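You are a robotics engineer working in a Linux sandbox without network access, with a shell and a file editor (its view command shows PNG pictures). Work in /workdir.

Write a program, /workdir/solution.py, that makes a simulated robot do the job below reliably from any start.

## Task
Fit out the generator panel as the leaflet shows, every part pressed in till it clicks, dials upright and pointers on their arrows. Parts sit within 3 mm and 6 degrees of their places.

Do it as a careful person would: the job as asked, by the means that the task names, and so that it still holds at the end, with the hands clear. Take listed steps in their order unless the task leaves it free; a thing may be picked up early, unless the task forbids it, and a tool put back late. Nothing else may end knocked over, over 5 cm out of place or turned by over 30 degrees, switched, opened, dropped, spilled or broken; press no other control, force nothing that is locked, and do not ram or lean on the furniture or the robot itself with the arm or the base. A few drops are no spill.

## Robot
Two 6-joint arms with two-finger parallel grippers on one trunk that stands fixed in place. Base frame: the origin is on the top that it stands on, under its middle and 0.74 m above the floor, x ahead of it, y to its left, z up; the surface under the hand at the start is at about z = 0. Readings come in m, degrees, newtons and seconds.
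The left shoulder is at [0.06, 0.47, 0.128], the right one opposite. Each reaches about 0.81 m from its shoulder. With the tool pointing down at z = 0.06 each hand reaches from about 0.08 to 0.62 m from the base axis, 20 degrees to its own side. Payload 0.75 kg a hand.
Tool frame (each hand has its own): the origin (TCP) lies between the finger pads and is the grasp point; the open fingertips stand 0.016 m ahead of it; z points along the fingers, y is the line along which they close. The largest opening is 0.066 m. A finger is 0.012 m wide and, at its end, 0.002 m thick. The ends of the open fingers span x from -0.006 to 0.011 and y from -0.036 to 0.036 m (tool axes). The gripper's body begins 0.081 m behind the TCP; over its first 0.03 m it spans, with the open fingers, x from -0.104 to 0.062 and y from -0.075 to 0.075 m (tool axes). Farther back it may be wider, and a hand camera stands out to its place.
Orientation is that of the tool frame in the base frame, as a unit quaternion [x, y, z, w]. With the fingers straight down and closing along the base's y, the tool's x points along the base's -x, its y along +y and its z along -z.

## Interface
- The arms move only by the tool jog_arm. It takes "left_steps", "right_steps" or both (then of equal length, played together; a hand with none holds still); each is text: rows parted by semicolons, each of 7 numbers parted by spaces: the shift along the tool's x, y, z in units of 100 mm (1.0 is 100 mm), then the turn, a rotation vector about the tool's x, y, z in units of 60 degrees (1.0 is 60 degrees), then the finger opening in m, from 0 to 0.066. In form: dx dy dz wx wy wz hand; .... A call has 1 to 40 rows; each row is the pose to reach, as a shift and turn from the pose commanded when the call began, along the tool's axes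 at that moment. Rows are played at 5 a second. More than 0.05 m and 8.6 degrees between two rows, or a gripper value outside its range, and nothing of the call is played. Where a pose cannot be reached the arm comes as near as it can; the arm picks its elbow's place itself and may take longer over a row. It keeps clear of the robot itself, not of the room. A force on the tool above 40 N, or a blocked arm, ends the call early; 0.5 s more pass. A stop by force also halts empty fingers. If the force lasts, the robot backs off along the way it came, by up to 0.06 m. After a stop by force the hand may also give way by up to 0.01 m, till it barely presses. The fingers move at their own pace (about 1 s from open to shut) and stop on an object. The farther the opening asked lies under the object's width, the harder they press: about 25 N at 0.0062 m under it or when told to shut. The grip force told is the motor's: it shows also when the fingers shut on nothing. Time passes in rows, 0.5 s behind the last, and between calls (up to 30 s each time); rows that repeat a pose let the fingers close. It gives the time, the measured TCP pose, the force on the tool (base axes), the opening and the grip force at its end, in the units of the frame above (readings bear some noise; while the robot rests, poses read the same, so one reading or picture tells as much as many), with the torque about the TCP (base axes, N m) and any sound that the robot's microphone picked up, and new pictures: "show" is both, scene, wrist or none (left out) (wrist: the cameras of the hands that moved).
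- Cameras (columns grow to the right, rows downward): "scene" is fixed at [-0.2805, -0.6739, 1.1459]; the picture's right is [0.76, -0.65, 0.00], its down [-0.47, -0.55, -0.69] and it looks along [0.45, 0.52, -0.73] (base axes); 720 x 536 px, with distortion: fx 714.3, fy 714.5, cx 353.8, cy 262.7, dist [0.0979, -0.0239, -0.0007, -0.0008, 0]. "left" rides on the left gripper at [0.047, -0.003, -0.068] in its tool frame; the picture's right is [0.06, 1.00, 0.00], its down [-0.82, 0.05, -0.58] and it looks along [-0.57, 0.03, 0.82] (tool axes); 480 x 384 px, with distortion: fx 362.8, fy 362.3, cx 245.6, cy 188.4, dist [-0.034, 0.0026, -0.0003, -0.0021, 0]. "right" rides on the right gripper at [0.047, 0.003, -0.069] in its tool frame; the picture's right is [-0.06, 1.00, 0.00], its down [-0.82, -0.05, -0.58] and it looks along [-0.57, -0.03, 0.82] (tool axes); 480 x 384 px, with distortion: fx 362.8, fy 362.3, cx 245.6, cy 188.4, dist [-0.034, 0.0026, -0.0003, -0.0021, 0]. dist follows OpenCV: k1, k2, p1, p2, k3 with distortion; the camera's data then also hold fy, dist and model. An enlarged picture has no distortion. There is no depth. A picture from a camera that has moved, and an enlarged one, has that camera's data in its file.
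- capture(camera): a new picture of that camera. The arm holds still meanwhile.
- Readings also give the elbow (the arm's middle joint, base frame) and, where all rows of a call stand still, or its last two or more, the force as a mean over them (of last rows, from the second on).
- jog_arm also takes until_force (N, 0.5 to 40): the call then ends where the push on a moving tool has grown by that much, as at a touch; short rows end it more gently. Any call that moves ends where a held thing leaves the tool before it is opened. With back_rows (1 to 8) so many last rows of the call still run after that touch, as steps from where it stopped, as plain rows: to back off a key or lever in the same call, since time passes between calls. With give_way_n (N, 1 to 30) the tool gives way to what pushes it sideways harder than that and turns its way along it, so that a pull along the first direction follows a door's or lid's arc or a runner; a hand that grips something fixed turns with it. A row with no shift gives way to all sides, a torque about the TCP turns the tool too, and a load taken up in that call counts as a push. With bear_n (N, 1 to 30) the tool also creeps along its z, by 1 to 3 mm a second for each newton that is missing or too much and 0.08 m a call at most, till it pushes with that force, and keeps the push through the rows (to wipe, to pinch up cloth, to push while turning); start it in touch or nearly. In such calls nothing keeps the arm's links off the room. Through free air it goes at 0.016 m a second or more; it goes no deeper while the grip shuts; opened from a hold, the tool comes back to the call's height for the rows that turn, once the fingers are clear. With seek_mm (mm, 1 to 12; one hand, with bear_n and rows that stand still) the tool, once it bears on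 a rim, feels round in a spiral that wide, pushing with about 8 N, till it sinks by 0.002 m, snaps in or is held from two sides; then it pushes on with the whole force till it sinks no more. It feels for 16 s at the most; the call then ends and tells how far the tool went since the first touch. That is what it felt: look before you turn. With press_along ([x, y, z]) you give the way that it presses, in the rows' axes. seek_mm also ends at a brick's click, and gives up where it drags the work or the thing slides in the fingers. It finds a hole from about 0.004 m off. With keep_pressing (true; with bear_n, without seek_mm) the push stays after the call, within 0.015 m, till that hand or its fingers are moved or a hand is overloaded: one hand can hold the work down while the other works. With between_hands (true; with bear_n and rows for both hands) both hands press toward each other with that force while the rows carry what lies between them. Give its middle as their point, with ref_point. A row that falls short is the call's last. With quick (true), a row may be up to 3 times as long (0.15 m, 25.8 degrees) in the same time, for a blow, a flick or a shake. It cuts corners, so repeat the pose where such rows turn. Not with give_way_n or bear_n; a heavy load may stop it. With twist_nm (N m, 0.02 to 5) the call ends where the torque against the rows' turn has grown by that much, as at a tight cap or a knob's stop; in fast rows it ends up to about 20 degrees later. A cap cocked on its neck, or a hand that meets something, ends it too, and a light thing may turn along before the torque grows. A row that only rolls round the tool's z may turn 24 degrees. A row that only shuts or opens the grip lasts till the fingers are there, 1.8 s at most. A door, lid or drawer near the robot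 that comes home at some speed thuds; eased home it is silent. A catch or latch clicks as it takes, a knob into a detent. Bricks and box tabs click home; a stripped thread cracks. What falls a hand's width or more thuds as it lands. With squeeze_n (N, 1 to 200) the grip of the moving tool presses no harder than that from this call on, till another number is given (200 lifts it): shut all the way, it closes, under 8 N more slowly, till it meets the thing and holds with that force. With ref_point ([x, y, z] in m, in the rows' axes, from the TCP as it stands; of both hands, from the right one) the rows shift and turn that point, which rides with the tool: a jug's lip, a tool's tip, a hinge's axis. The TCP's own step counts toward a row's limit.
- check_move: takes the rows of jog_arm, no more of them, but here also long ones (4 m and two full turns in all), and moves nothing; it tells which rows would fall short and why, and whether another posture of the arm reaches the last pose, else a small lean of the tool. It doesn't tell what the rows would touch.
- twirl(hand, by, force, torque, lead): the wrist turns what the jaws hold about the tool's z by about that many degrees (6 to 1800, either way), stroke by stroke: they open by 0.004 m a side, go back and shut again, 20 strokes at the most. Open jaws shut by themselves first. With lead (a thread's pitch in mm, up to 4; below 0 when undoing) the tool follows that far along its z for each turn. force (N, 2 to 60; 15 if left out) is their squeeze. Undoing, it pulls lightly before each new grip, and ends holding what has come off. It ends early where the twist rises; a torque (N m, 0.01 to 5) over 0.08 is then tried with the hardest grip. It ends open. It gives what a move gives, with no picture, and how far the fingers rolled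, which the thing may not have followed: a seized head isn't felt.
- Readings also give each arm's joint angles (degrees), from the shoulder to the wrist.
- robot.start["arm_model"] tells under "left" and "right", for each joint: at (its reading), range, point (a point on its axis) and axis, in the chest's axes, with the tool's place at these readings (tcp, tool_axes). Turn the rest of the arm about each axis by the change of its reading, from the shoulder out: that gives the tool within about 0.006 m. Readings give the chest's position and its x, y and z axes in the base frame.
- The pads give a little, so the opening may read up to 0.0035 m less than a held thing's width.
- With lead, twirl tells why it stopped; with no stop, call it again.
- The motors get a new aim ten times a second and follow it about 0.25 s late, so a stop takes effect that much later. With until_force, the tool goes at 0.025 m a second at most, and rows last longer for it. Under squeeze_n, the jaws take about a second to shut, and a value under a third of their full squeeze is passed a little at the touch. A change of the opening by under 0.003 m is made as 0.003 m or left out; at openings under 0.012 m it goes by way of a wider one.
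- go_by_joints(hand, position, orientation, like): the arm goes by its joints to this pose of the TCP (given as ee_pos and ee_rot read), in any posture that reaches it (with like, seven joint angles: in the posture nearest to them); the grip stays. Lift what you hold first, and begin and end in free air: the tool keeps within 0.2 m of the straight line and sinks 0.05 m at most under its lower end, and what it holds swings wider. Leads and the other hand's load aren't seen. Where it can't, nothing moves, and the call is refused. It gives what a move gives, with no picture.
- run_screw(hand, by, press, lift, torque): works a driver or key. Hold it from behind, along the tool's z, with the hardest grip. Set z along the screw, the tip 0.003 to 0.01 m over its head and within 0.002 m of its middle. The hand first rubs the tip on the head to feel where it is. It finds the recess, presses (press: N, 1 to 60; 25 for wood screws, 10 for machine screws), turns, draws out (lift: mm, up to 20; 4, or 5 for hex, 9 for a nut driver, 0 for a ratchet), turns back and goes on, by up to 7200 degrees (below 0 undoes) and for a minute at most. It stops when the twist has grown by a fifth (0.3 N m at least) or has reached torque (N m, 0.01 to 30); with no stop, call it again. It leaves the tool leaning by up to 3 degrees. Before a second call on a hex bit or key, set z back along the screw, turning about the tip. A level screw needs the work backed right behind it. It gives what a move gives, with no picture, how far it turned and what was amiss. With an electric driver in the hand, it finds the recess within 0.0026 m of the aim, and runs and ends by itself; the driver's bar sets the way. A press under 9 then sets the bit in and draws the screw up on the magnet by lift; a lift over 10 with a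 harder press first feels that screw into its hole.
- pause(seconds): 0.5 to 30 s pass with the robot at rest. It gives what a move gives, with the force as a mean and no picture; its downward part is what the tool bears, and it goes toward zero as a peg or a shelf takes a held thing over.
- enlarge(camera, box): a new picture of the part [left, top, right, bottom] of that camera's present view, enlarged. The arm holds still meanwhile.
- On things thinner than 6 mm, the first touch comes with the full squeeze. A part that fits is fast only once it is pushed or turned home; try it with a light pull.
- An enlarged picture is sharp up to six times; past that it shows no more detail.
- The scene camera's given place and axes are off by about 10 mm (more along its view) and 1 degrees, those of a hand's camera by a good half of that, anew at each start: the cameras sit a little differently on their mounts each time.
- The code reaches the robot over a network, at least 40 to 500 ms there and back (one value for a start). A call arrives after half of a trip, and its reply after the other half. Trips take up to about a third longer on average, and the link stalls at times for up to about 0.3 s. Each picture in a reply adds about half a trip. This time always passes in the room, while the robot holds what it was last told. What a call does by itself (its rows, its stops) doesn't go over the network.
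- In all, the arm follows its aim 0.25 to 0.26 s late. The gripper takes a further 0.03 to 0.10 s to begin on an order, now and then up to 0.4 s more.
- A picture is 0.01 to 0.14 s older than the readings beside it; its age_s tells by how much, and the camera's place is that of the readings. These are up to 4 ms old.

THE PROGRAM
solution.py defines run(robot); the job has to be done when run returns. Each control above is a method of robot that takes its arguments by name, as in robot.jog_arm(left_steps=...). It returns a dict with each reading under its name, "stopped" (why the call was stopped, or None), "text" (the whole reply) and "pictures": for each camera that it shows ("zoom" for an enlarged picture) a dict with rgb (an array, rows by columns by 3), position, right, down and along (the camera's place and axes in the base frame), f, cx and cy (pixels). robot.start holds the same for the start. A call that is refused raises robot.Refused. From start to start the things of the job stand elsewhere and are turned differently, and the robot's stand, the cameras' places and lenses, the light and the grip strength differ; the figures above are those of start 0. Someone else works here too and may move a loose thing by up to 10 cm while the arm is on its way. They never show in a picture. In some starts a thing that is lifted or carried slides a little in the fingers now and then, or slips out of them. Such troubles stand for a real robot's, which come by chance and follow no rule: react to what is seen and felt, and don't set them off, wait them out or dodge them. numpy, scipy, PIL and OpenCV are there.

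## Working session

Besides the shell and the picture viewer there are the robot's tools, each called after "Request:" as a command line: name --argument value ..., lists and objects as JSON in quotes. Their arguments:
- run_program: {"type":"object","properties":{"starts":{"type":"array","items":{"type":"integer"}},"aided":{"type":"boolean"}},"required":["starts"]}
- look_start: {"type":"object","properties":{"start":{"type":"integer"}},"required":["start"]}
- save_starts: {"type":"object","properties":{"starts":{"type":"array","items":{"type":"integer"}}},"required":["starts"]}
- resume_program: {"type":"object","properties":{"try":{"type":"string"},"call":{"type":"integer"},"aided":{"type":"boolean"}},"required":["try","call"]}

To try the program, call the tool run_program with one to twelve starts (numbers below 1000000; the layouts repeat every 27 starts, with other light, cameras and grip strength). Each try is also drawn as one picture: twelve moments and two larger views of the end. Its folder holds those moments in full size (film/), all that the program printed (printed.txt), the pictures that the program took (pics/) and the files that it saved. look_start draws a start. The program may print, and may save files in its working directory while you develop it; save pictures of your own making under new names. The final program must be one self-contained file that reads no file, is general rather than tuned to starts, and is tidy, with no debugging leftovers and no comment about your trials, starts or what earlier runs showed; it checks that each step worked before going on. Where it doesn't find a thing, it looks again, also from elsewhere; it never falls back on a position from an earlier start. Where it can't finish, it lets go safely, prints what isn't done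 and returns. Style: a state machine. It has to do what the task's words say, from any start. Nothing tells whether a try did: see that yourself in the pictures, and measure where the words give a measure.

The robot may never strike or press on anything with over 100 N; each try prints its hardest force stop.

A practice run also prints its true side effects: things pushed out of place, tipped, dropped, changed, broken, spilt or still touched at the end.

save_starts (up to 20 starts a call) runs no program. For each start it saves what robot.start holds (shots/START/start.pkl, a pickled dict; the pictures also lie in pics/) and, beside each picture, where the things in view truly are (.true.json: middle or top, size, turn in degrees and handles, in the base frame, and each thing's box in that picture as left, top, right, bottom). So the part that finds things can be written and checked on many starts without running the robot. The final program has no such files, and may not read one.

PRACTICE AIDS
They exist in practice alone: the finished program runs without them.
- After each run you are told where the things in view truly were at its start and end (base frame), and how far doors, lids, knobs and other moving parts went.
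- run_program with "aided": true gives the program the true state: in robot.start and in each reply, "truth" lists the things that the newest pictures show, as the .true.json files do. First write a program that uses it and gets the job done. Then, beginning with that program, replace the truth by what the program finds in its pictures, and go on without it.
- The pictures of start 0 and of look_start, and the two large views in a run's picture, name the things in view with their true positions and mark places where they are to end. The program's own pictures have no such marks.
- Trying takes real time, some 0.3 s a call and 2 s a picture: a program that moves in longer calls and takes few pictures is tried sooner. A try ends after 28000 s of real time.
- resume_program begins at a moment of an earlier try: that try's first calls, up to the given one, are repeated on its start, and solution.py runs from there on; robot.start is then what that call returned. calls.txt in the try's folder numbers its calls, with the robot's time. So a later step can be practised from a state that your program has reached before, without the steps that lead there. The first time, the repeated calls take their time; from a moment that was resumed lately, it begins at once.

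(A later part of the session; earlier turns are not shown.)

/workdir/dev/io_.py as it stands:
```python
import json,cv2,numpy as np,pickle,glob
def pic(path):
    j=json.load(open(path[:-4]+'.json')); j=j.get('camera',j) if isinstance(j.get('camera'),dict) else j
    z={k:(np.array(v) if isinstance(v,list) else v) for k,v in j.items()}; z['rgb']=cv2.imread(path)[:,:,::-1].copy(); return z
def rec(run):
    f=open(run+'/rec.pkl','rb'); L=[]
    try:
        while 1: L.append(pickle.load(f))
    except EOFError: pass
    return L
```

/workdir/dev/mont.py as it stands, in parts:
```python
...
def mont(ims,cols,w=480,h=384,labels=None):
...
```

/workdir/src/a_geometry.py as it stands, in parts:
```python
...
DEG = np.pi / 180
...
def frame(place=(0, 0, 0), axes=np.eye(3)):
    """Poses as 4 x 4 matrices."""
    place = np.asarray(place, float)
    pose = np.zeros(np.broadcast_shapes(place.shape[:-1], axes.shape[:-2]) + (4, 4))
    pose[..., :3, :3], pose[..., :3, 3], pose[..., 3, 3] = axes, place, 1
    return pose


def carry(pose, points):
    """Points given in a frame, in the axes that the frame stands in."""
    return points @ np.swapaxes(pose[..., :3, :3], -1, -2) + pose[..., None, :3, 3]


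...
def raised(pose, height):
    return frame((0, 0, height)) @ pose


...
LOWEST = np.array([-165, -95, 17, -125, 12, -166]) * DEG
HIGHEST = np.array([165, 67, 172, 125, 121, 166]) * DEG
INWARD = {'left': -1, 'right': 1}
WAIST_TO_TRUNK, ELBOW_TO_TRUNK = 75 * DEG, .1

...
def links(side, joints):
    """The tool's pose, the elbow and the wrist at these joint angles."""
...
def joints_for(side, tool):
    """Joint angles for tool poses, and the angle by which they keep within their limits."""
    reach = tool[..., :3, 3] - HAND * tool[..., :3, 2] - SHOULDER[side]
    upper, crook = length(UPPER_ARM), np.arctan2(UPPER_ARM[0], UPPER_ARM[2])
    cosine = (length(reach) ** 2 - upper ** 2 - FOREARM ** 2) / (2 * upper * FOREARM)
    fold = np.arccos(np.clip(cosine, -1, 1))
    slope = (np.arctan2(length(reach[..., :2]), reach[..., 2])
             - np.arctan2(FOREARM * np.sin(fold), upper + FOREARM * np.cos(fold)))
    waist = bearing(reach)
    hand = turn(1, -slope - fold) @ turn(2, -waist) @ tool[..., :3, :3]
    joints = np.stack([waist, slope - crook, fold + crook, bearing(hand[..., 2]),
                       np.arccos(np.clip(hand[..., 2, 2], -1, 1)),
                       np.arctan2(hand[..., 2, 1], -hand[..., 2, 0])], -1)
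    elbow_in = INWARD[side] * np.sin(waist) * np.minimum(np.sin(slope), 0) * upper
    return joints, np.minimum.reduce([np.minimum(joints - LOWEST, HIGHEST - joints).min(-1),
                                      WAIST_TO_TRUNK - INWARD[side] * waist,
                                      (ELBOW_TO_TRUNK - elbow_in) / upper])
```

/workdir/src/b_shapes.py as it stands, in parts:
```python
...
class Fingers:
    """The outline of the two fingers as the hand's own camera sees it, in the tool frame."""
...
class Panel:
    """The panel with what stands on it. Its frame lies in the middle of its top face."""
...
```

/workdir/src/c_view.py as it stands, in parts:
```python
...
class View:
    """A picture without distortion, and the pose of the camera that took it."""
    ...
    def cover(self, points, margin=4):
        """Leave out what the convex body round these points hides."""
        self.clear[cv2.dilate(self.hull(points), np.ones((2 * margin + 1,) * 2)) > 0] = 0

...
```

```bash
cd /workdir; grep -h '   <' runs/022*/log.txt | cut -c1-220; cat > dev/t1.py <<'E'
import sys; sys.path[:0]=['src','dev']
from f_arm import *
from io_ import *
np.set_printoptions(suppress=True,precision=2,linewidth=170)
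for st in (15,22):
    L=rec(f'runs/022_start{st}'); i=[k for k,e in enumerate(L[1:],1) if 'out of reach' in e[2]['text']][0]
    r=L[i][2]; T=frame(r['left_ee_pos'],Rotation.from_quat(r['left_ee_rot']).as_matrix()); q=joints_for('left',T); print(q[0]/DEG,q[1]/DEG,r['left_elbow'],T[:3,3],links('left',q[0])[2])
    r=[e[2] for e in L[1:i] if e[0]=='jog_arm'][-1]; T=frame(r['left_ee_pos'],Rotation.from_quat(r['left_ee_rot']).as_matrix())
    rows=np.array([[float(x) for x in t.split()] for t in L[i][1]['left_steps'].split(';')]); P=T@frame(rows[:,:3]*.1,Rotation.from_rotvec(rows[:,3:6]*60*DEG).as_matrix()); J,m=joints_for('left',P); print(np.c_[J/DEG,m/DEG,links('left',J)[1]][-7:])
E
python3 dev/t1.py; grep -h 'share' runs/022_start{3,24}/log.txt | cut -c1-150
```

```text
[70 118s]    < jog_arm None left hand out of reach, approached as far as the arm can: row 13 (row 13: the arm would meet the robot's body; short by 0.022 m and 4.0 degrees)
[  65.43  -19.78  114.27   -2.25   79.62 -149.95] 10.982892690774271 [0.0411, 0.4289, 0.43] [0.18 0.72 0.21] [0.17 0.7  0.41]
[[  56.13  -19.67  112.41   -3.31   77.27 -150.4    11.74    0.03    0.43    0.43]
 [  63.07  -20.78  113.19   -2.24   79.8  -150.13   10.26    0.04    0.42    0.43]
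 [  69.96  -21.88  113.96   -1.17   82.32 -149.85    8.79    0.04    0.42    0.43]
 [  76.8   -22.96  114.72   -0.12   84.81 -149.58    7.39    0.05    0.41    0.43]
 [  83.6   -24.03  115.48    0.93   87.28 -149.31    6.11    0.05    0.4     0.43]
 [  89.01  -24.88  116.09    1.77   89.25 -149.1     5.21    0.06    0.4     0.43]
 [  91.7   -25.3   116.39    2.18   90.23 -148.99    4.8     0.06    0.4     0.42]]
[8 13s] left 0 333 [ -37.   18.   58.  -30.   99. -103.] share 0.84 [-0.22 -2.6  -1.79  0.96  0.84  0.07]
[12 24s] left 1 616 [-67.  -8. 114.  31.  64. 102.] share 0.85 [-2.26 -1.86  3.83 -1.23 -0.44 -1.3 ]
[14 28s] left 2 616 [-55.  42.  20.   6. 104. 157.] share 0.85 [-0.28 -1.32  0.65 -0.05 -0.51  0.5 ]
[16 32s] left 3 616 [-16.   7.  86. -15.  91. 104.] share 0.86 [ 0.93  0.1  -0.48  0.07 -0.45  0.16]
[18 36s] left 4 616 [-60.  18.  72.  16. 115.  33.] share 0.85 [-1.24  1.07  0.06  0.27 -0.04 -0.01]
[20 40s] left 5 616 [-44. -36. 127.  -4.  75.  17.] share 0.86 [ 0.15 -0.3  -1.19  0.36 -0.26  0.03]
[24 47s] right 0 50 [ 55.  34.  44.  27.  89. 118.] share 0.89 [ 0.62 -1.01 -4.1  -0.66 -1.4   3.34]
[28 59s] right 1 91 [  70.   47.   23.  -28.   98. -117.] share 0.89 [ 0.64 -4.12 -1.84 -0.73  0.11  0.63]
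[30 63s] right 2 91 [ 46.  23.  64.  14.  89. -74.] share 0.80 [ 1.19 -1.1  -0.04 -0.07 -0.45 -0.41]
[32 68s] right 3 91 [  67.   30.   62.  -19.   65. -139.] share 0.89 [ 0.63 -0.96 -1.15 -0.17  0.28 -0.09]
[34 72s] right 4 91 [ 52.  52.  25.  15. 105. -94.] share 0.78 [ 0.65 -0.45  0.75  0.18 -0.49 -0.08]
[36 77s] right 5 91 [69.  1. 94. -2. 70. 10.] share 0.87 [ 0.43 -1.22 -1.75 -0.43 -0.2  -0.2 ]
[8 12s] left 0 295 [ -44.   19.   58.  -29.   94. -109.] share 0.75 [ 3.14  8.74 12.24 -3.61  3.96  0.73]
[12 22s] left 1 517 [-73.  -7. 116.  26.  52. 125.] share 0.85 [-2.39 -1.91  3.62 -1.84 -0.44 -1.2 ]
[14 26s] left 2 517 [-54.  46.  25.  -0. 109. 156.] share 0.79 [ 2.23 -0.36  1.34 -0.44 -0.28 -0.14]
[16 30s] left 3 517 [-28.   6.  87. -15.  87.  92.] share 0.81 [-2.85  1.11 -0.77  0.33  0.2   0.13]
[18 32s] left 4 517 [-66.  27.  69.  24. 102.  55.] share 0.83 [-0.53  0.48  0.5  -0.1  -0.05 -0.11]
[20 35s] left 5 517 [-67. -14. 104.  -0.  91.  23.] share 0.74 [-0.32 -0.22 -0.86  0.04 -0.1  -0.05]
[24 43s] right 0 31 [ 67.  36.  39.  24.  86. 129.] share 0.92 [-5.91 -1.3   2.79  0.64 -1.95  0.07]
[28 54s] right 1 57 [  69.   44.   37.  -19.   75. -140.] share 0.86 [ 1.   -2.46 -1.11 -0.28 -0.12  0.66]
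[31 60s] right 2 57 [ 70.   6.  88.   5.  72. -22.] share 0.90 [ 1.61 -0.16  0.01  0.22 -0.19 -0.22]
[33 63s] right 3 57 [ 66.  35.  35.   0. 109. -24.] share 0.94 [-0.16 -1.09 -0.36  0.05 -0.09  0.04]
[35 65s] right 4 57 [ 55.  27.  65.   9.  76. -36.] share 0.94 [ 1.15 -0.41 -0.69  0.45 -0.15 -0.1 ]
[37 68s] right 5 57 [ 49.  49.  25.  14. 100. -67.] share 0.90 [ 0.28 -0.98 -0.58  0.26 -0.15  0.22]Traceback (most recent call last):
  File "/workdir/dev/t1.py", line 6, in <module>
    L=rec(f'runs/022_start{st}'); i=[k for k,e in enumerate(L[1:],1) if 'out of reach' in e[2]['text']][0]
                                    ~~~~~~~~~~~~~~~~~~~~~~~~~~~~~~~~~~~~~~~~~~~~~~~~~~~~~~~~~~~~~~~~~~~^^^
IndexError: list index out of range
```

```bash
cd /workdir; python3 - <<'E'
s=open('src/a_geometry.py').read()
a=s.index("    elbow_in ="); s=s[:a]+"""    inward = INWARD[side] * waist
    return joints, np.minimum.reduce([np.minimum(joints - LOWEST, HIGHEST - joints).min(-1),
                                      WAIST_IN - inward, WAIST_OUT + inward])
"""
s=s.replace("WAIST_TO_TRUNK, ELBOW_TO_TRUNK = 75 * DEG, .1","WAIST_IN, WAIST_OUT = 75 * DEG, 62 * DEG")
open('src/a_geometry.py','w').write(s)
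E
cat > dev/sur.py <<'E'
import sys; sys.path[:0]=['src','dev']
from f_arm import *
from io_ import *; from mont import mont; from draw import *
np.set_printoptions(suppress=True,precision=2,linewidth=170)
RUNS={0:'runs/014_start0',3:'runs/022_start3',10:'runs/022_start10',22:'runs/022_start22',24:'runs/022_start24'}
def load(st):
    D=pickle.load(open(RUNS[st]+'/data.pkl','rb')); V=[]; dz=.002 if st==0 else 0
    for side,tool,z in D['sur']:
        tool=raised(tool,dz); v=View(z,tool@D['mount'][side])
        for h in Fingers(.066).hulls: v.cover(carry(tool,h),3)
        V.append(v)
    P=Panel(); P.pose=raised(D['panel'],dz); return P,V
E
cat > dev/t1.py <<'E'
from sur import *
ims=[]
for st in (3,10,22,24):
    P,V=load(st); print(st,len(V)); n=len(V); ims+=[img(V[i],1,1) for i in (0,1,3,n-9,n-8,n-6)]
cv2.imwrite('v/m.jpg',mont(ims,6,330,264),[1,90])
E
python3 dev/t1.py
```

```text
3 20
10 22
22 18
24 21
```

View /workdir/v/m.jpg

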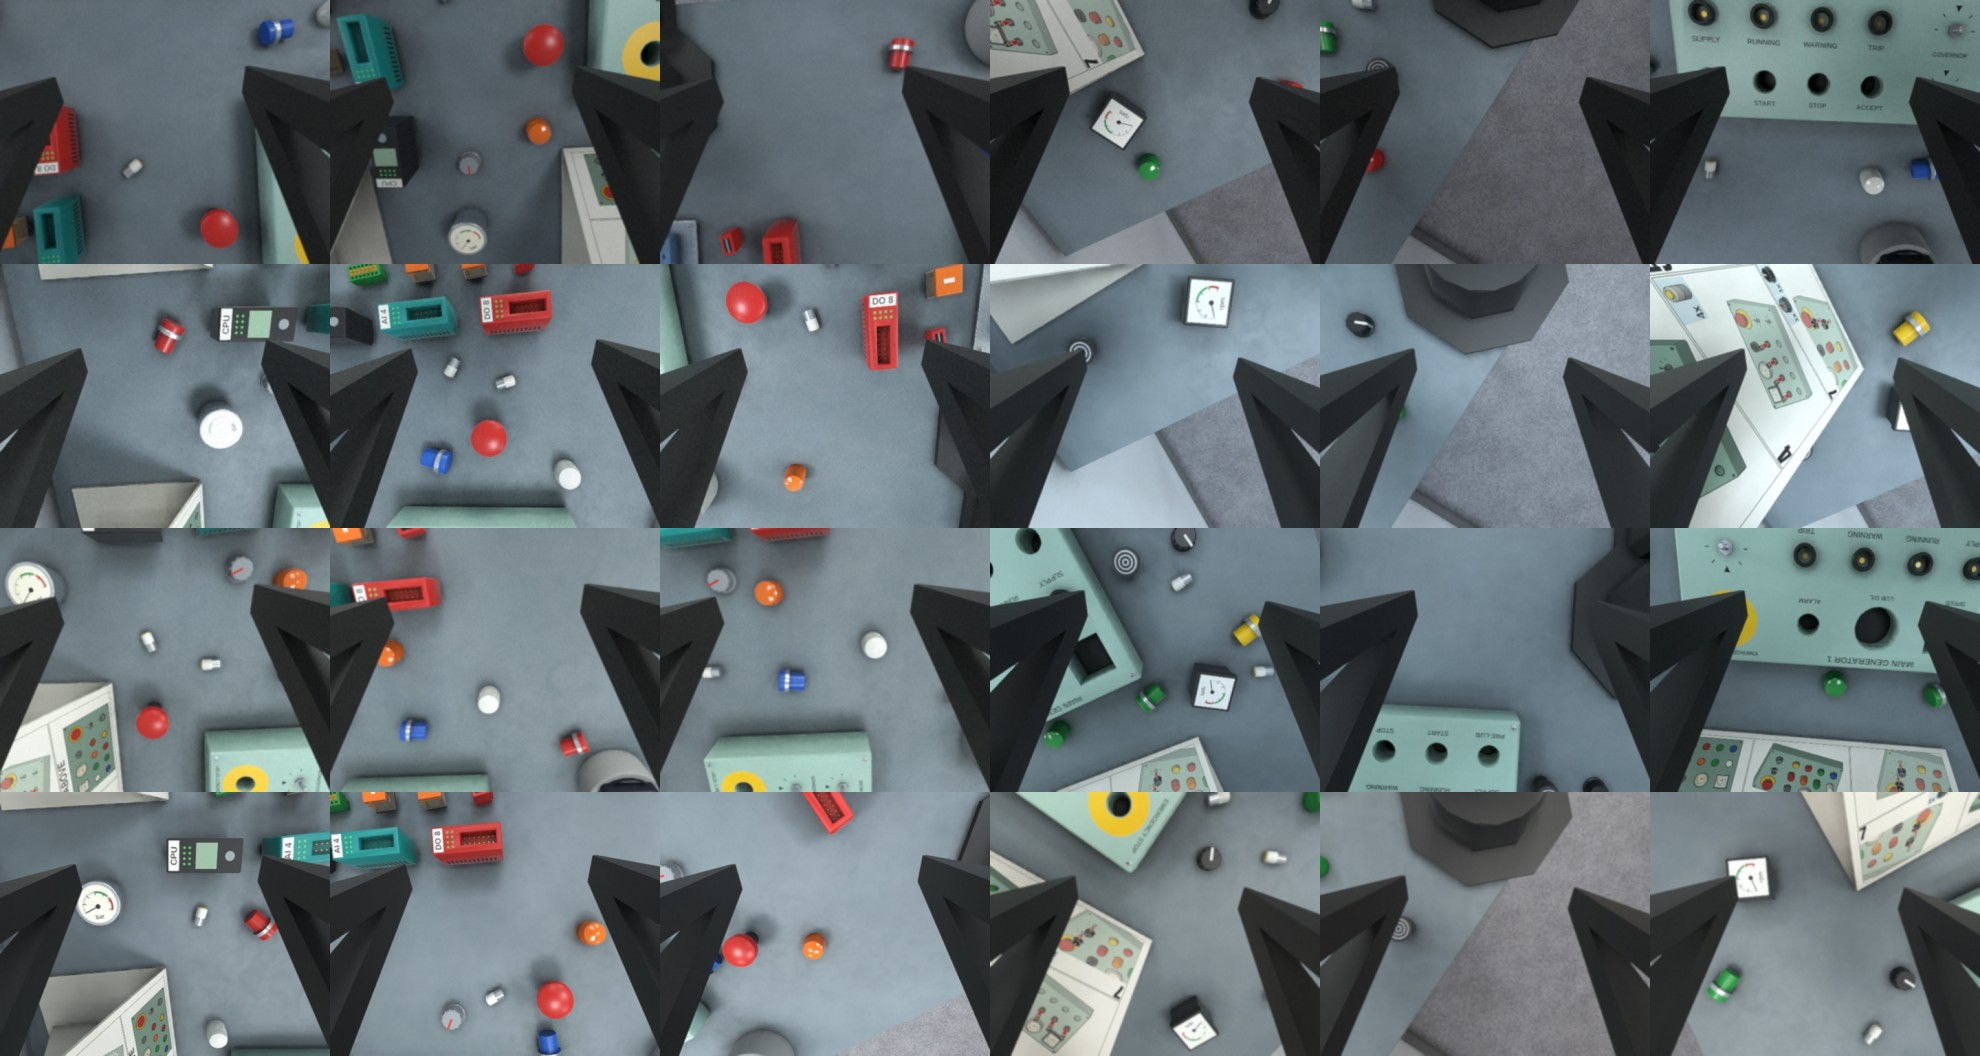

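```bash
cd /workdir && ls && wc -l src/*.py dev/*.py && cat src/a_geometry.py src/b_shapes.py
```

```text
dev
pics
runs
shots
solution.py
src
start0
v
  128 src/a_geometry.py
  142 src/b_shapes.py
  169 src/c_view.py
  129 src/e_room.py
  176 src/f_arm.py
   30 dev/ba.py
   66 dev/ba2.py
    6 dev/build.py
    8 dev/crop.py
    6 dev/draw.py
   13 dev/fing0.py
   71 dev/fing1.py
   13 dev/fr.py
   31 dev/harness.py
   10 dev/io_.py
   30 dev/kfit.py
   19 dev/kfit2.py
   56 dev/kfit3.py
   20 dev/kin.py
   14 dev/leaf0.py
   20 dev/lib0.py
   13 dev/mont.py
   24 dev/ortho.py
   28 dev/probe.py
   15 dev/probe2.py
   79 dev/ptrack.py
   11 dev/rect.py
   44 dev/sfit.py
   13 dev/sheet.py
   21 dev/stat.py
   12 dev/sur.py
    5 dev/t1.py
   16 dev/t_cal.py
   21 dev/t_k.py
    5 dev/t_kin.py
   13 dev/t_room.py
   22 dev/t_view.py
   68 dev/x_collect.py
    7 dev/x_fr.py
   41 dev/x_ins.py
   25 dev/x_lib.py
   24 dev/x_probe.py
   17 dev/x_side.py
   51 dev/x_sur.py
 1732 total
"""Fits out the generator panel with two arms, guided by the cameras.

Lengths are in metres and angles in radians, unless a table says millimetres.
"""
import itertools

import cv2
import numpy as np
from scipy.optimize import least_squares
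from scipy.spatial.transform import Rotation

MM = 0.001
DEG = np.pi / 180


class Trouble(Exception):
    """A step did not work; the message tells what was seen or felt."""


# ------------------------------------------------------------------ geometry

def turn(axis, angle):
    """Rotation matrices about the coordinate axis 0, 1 or 2."""
    angle = np.asarray(angle, float)
    i, j = (axis + 1) % 3, (axis + 2) % 3
    matrix = np.zeros(angle.shape + (3, 3))
    matrix[..., axis, axis] = 1
    matrix[..., i, i] = matrix[..., j, j] = np.cos(angle)
    matrix[..., j, i] = np.sin(angle)
    matrix[..., i, j] = -np.sin(angle)
    return matrix


def frame(place=(0, 0, 0), axes=np.eye(3)):
    """Poses as 4 x 4 matrices."""
    place = np.asarray(place, float)
    pose = np.zeros(np.broadcast_shapes(place.shape[:-1], axes.shape[:-2]) + (4, 4))
    pose[..., :3, :3], pose[..., :3, 3], pose[..., 3, 3] = axes, place, 1
    return pose


def carry(pose, points):
    """Points given in a frame, in the axes that the frame stands in."""
    return points @ np.swapaxes(pose[..., :3, :3], -1, -2) + pose[..., None, :3, 3]


def nudged(pose, change):
    """The pose shifted by change[:3] and turned about its origin by change[3:]."""
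    return frame(pose[:3, 3] + change[:3],
                 Rotation.from_rotvec(change[3:]).as_matrix() @ pose[:3, :3])


def change_to(goal, pose):
    """The change by which `nudged` takes the pose to the goal."""
    spin = Rotation.from_matrix(goal[..., :3, :3] @ np.swapaxes(pose[..., :3, :3], -1, -2))
    return np.concatenate([goal[..., :3, 3] - pose[..., :3, 3], spin.as_rotvec()], -1)


def raised(pose, height):
    return frame((0, 0, height)) @ pose


def length(vectors):
    return np.linalg.norm(vectors, axis=-1)


def unit(vectors):
    return vectors / np.maximum(length(vectors), 1e-12)[..., None]


def bearing(vector):
    return np.arctan2(vector[..., 1], vector[..., 0])


def wrapped(angle):
    return (angle + np.pi) % (2 * np.pi) - np.pi


def circle(count):
    angles = (np.arange(count) + .5) * 2 * np.pi / count
    return np.c_[np.cos(angles), np.sin(angles), np.zeros(count)]


inverse = np.linalg.inv


# ---------------------------------------------------------------- kinematics

SHOULDER = {'left': np.array([.06, .47, .128]), 'right': np.array([.06, -.47, .128])}
UPPER_ARM, FOREARM, HAND = np.array([.05955, 0, .3]), .3, .1998
LOWEST = np.array([-165, -95, 17, -125, 12, -166]) * DEG
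HIGHEST = np.array([165, 67, 172, 125, 121, 166]) * DEG
INWARD = {'left': -1, 'right': 1}
WAIST_IN, WAIST_OUT = 75 * DEG, 62 * DEG


def tool_axes(heading, lean=0.):
    """Fingers down, camera looking toward the heading; a lean turns the camera downward."""
    return turn(2, heading) @ turn(1, np.pi + np.asarray(lean))


def links(side, joints):
    """The tool's pose, the elbow and the wrist at these joint angles."""
    waist, shoulder, bend, roll, pitch, twist = np.moveaxis(joints, -1, 0)
    upper = turn(2, waist) @ turn(1, shoulder)
    fore = upper @ turn(1, bend)
    hand = fore @ turn(2, roll) @ turn(1, pitch) @ turn(2, twist)
    elbow = SHOULDER[side] + upper @ UPPER_ARM
    wrist = elbow + FOREARM * fore[..., 2]
    return frame(wrist + HAND * hand[..., 2], hand), elbow, wrist


def joints_for(side, tool):
    """Joint angles for tool poses, and the angle by which they keep within their limits."""
    reach = tool[..., :3, 3] - HAND * tool[..., :3, 2] - SHOULDER[side]
    upper, crook = length(UPPER_ARM), np.arctan2(UPPER_ARM[0], UPPER_ARM[2])
    cosine = (length(reach) ** 2 - upper ** 2 - FOREARM ** 2) / (2 * upper * FOREARM)
    fold = np.arccos(np.clip(cosine, -1, 1))
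    slope = (np.arctan2(length(reach[..., :2]), reach[..., 2])
             - np.arctan2(FOREARM * np.sin(fold), upper + FOREARM * np.cos(fold)))
    waist = bearing(reach)
    hand = turn(1, -slope - fold) @ turn(2, -waist) @ tool[..., :3, :3]
    joints = np.stack([waist, slope - crook, fold + crook, bearing(hand[..., 2]),
                       np.arccos(np.clip(hand[..., 2, 2], -1, 1)),
                       np.arctan2(hand[..., 2, 1], -hand[..., 2, 0])], -1)
    inward = INWARD[side] * waist
    return joints, np.minimum.reduce([np.minimum(joints - LOWEST, HIGHEST - joints).min(-1),
                                      WAIST_IN - inward, WAIST_OUT + inward])
from a_geometry import *  # build: drop


# -------------------------------------------------------------------- shapes

# Typical colours on a table that shows as PAINTS['table'].
PAINTS = {'table': (95, 105, 112), 'panel': (150, 185, 168), 'hole': (70, 85, 78),
          'black': (45, 45, 48), 'grey': (110, 112, 118), 'steel': (130, 135, 142),
          'white': (205, 205, 200), 'red': (165, 35, 35), 'orange': (205, 100, 35),
          'yellow': (200, 160, 30), 'green': (35, 110, 45), 'blue': (35, 70, 155)}


class Solid:
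    """A round or square body, given by rows of (height, half width, paint up to there) in mm."""

    def __init__(self, *profile, square=False):
        self.z = np.array([0] + [row[0] for row in profile]) * MM
        self.r = np.array([0] + [row[1] for row in profile]) * MM
        self.paints = [row[2] for row in profile]
        self.square, self.height, self.radius = square, self.z.max(), self.r.max()
        rings = [self.ring(z, r) for z, r in zip(self.z, self.r) if r > 0]
        self.rims = tuple(np.vstack(column) for column in zip(*rings))

    def ring(self, z, r, spacing=2.5 * MM):
        """Points round the body at one height, and the way the ring runs at each."""
        out = circle(4 * int(np.clip(1.6 * r / spacing, 3, 14)))
        along = out @ turn(2, -np.pi / 2)
        if self.square:
            out = out / np.abs(out).max(1, keepdims=True)
            along = np.trunc(along / np.abs(along).max(1, keepdims=True))
        return out * r + (0, 0, z), along

    def contains(self, points):
        across = np.abs(points[..., :2]).max(-1) if self.square else length(points[..., :2])
        return across < np.interp(points[..., 2], self.z, self.r, left=0, right=0) - .2 * MM

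    def hides(self, points, eye):
        steps = np.geomspace(.8 * MM, 90 * MM, 26)[:, None]
        return self.contains(points[:, None] + steps * unit(eye - points)[:, None]).any(1)

    def edges(self, eye):
        """Points and directions of the rims and flanks that show from the eye."""
        points, tangents = [self.rims[0]], [self.rims[1]]
        for z0, z1, r0, r1 in zip(self.z, self.z[1:], self.r, self.r[1:]):
            count = int((z1 - z0) / (2.5 * MM))
            grazing = (r0 + (r1 - r0) * (eye[2] - z0) / max(z1 - z0, 1e-6)) / length(eye[:2])
            if count == 0 or abs(grazing) >= 1 and not self.square:
                continue
            outs = (circle(4) * np.sqrt(2) if self.square else
                    turn(2, bearing(eye) + np.array([-1, 1]) * np.arccos(grazing))[..., 0])
            for out in outs:
                foot, run = out * r0 + (0, 0, z0), out * (r1 - r0) + (0, 0, z1 - z0)
                points.append(foot + (np.arange(count)[:, None] + .5) / count * run)
                tangents.append(np.tile(unit(run), (count, 1)))
        points, tangents = np.vstack(points), np.vstack(tangents)
        shown = ~self.hides(points, eye)
        return points[shown], tangents[shown]


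def strokes(corners, spacing):
    """Points along a line through the corners, and its direction at each."""
    points, tangents = [], []
    for start, end in zip(corners, corners[1:]):
        count = max(2, int(length(end - start) / spacing))
        points.append(start + (np.arange(count)[:, None] + 1) / (count + 1) * (end - start))
        tangents.append(np.tile(unit(end - start), (count, 1)))
    return np.vstack(points), np.vstack(tangents)


class Fingers:
    """The outline of the two fingers as the hand's own camera sees it, in the tool frame."""

    RIM = np.array([[13.2, 11.34, -6.1], [8.82, 1.42, 15.93], [8.73, 0, 15.93],
                    [-1.22, 0, 16.01], [-17.97, 4.72, -29.86]]) * MM
    ROOT = np.array([[30, 34, -40], [30, 6, -40], [-22, 6, -42], [-22, 34, -42]]) * MM

    def __init__(self, opening):
        def pair(points):
            return [(points + (0, opening / 2, 0)) * (1, side, 1) for side in (-1, 1)]
        self.rims, self.hulls = pair(self.RIM), pair(np.vstack([self.RIM, self.ROOT]))

    def edges(self, _eye):
        return tuple(map(np.vstack, zip(*(strokes(rim, 1.2 * MM) for rim in self.rims))))


# --------------------------------------------------------------------- panel

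PANEL_TOP = 52 * MM
PANEL_HALF = np.array([159.7, 104.8]) * MM
COLUMNS = (-127.5, -72.5, -17.5, 37.5)
HOLDER = Solid((0, 10.35, 'black'), (10, 10.35, 'black'), (10, 7.2, 'black'), (10, 0, 'black'))
SHAFT = Solid((0, 3, 'steel'), (14, 3, 'steel'), (14, 0, 'steel'))
HOLES = ([(-117.5, 61, 22.75, True), (-41.5, 61, 23.3, False), (30.5, 61, 11.75, False),
          (112.5, 61, 11.75, False)] + [(x, -65, 11.75, False) for x in COLUMNS])
YELLOW_RING = (112.5, 61, 28.8, False)
SHAFTS = ((112.5, -7), (112.5, -67))
ARROW = np.array([(0, 16.25, 0), (2.9, 22, 0), (-2.9, 22, 0), (0, 16.25, 0)]) * MM


class Panel:
    """The panel with what stands on it. Its frame lies in the middle of its top face."""

    def __init__(self):
        self.pose = None
        self.standing = [(HOLDER, frame((x * MM, -5 * MM, 0))) for x in COLUMNS]
        self.standing += [(SHAFT, frame((x * MM, y * MM, 0))) for x, y in SHAFTS]
        corners = np.array([[1, 1], [-1, 1], [-1, -1], [1, -1], [1, 1]]) * PANEL_HALF
        self.corners = np.c_[corners, np.zeros(5)]
        lines = [strokes(self.corners, 16 * MM)]
        lines += [strokes(ARROW + (x * MM, y * MM, 0), 2 * MM) for x, y in SHAFTS]
        for x, y, half, square in HOLES + [YELLOW_RING]:
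            points, tangents = Solid((0, half, None), square=square).rims
            lines.append((points + (x * MM, y * MM, 0), tangents))
        self.flat = tuple(map(np.vstack, zip(*lines)))

    def edges(self, eye):
        points, tangents = [self.flat[0]], [self.flat[1]]
        for solid, pose in self.standing:
            own, along = solid.edges(carry(inverse(pose), eye)[0])
            own = carry(pose, own)
            above = (own[:, 2] > MM) | (solid is HOLDER)
            points.append(own[above])
            tangents.append(along[above] @ pose[:3, :3].T)
        points, tangents = np.vstack(points), np.vstack(tangents)
        shown = np.ones(len(points), bool)
        for solid, pose in self.standing:
            near = length(points - pose[:3, 3]) < solid.radius + 60 * MM
            back = inverse(pose)
            shown[near] &= ~solid.hides(carry(back, points[near]), carry(back, eye)[0])
        return points[shown], tangents[shown]

    def sketch(self, places):
        """The colours that the panel and the table round it roughly have at these places."""
        colours = np.full(places.shape, PAINTS['table'], np.float32)
        colours[(np.abs(places[..., :2]) < PANEL_HALF).all(-1)] = PAINTS['panel']
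        marks = [(YELLOW_RING, 'yellow')] + [(hole, 'hole') for hole in HOLES]
        for (x, y, half, square), paint in marks:
            away = np.abs(places[..., :2] / MM - (x, y))
            colours[(away.max(-1) if square else length(away)) < half] = PAINTS[paint]
        for solid, pose in self.standing:
            colours[length(places[..., :2] - pose[:2, 3]) < solid.radius] = PAINTS[solid.paints[-1]]
        return colours
```

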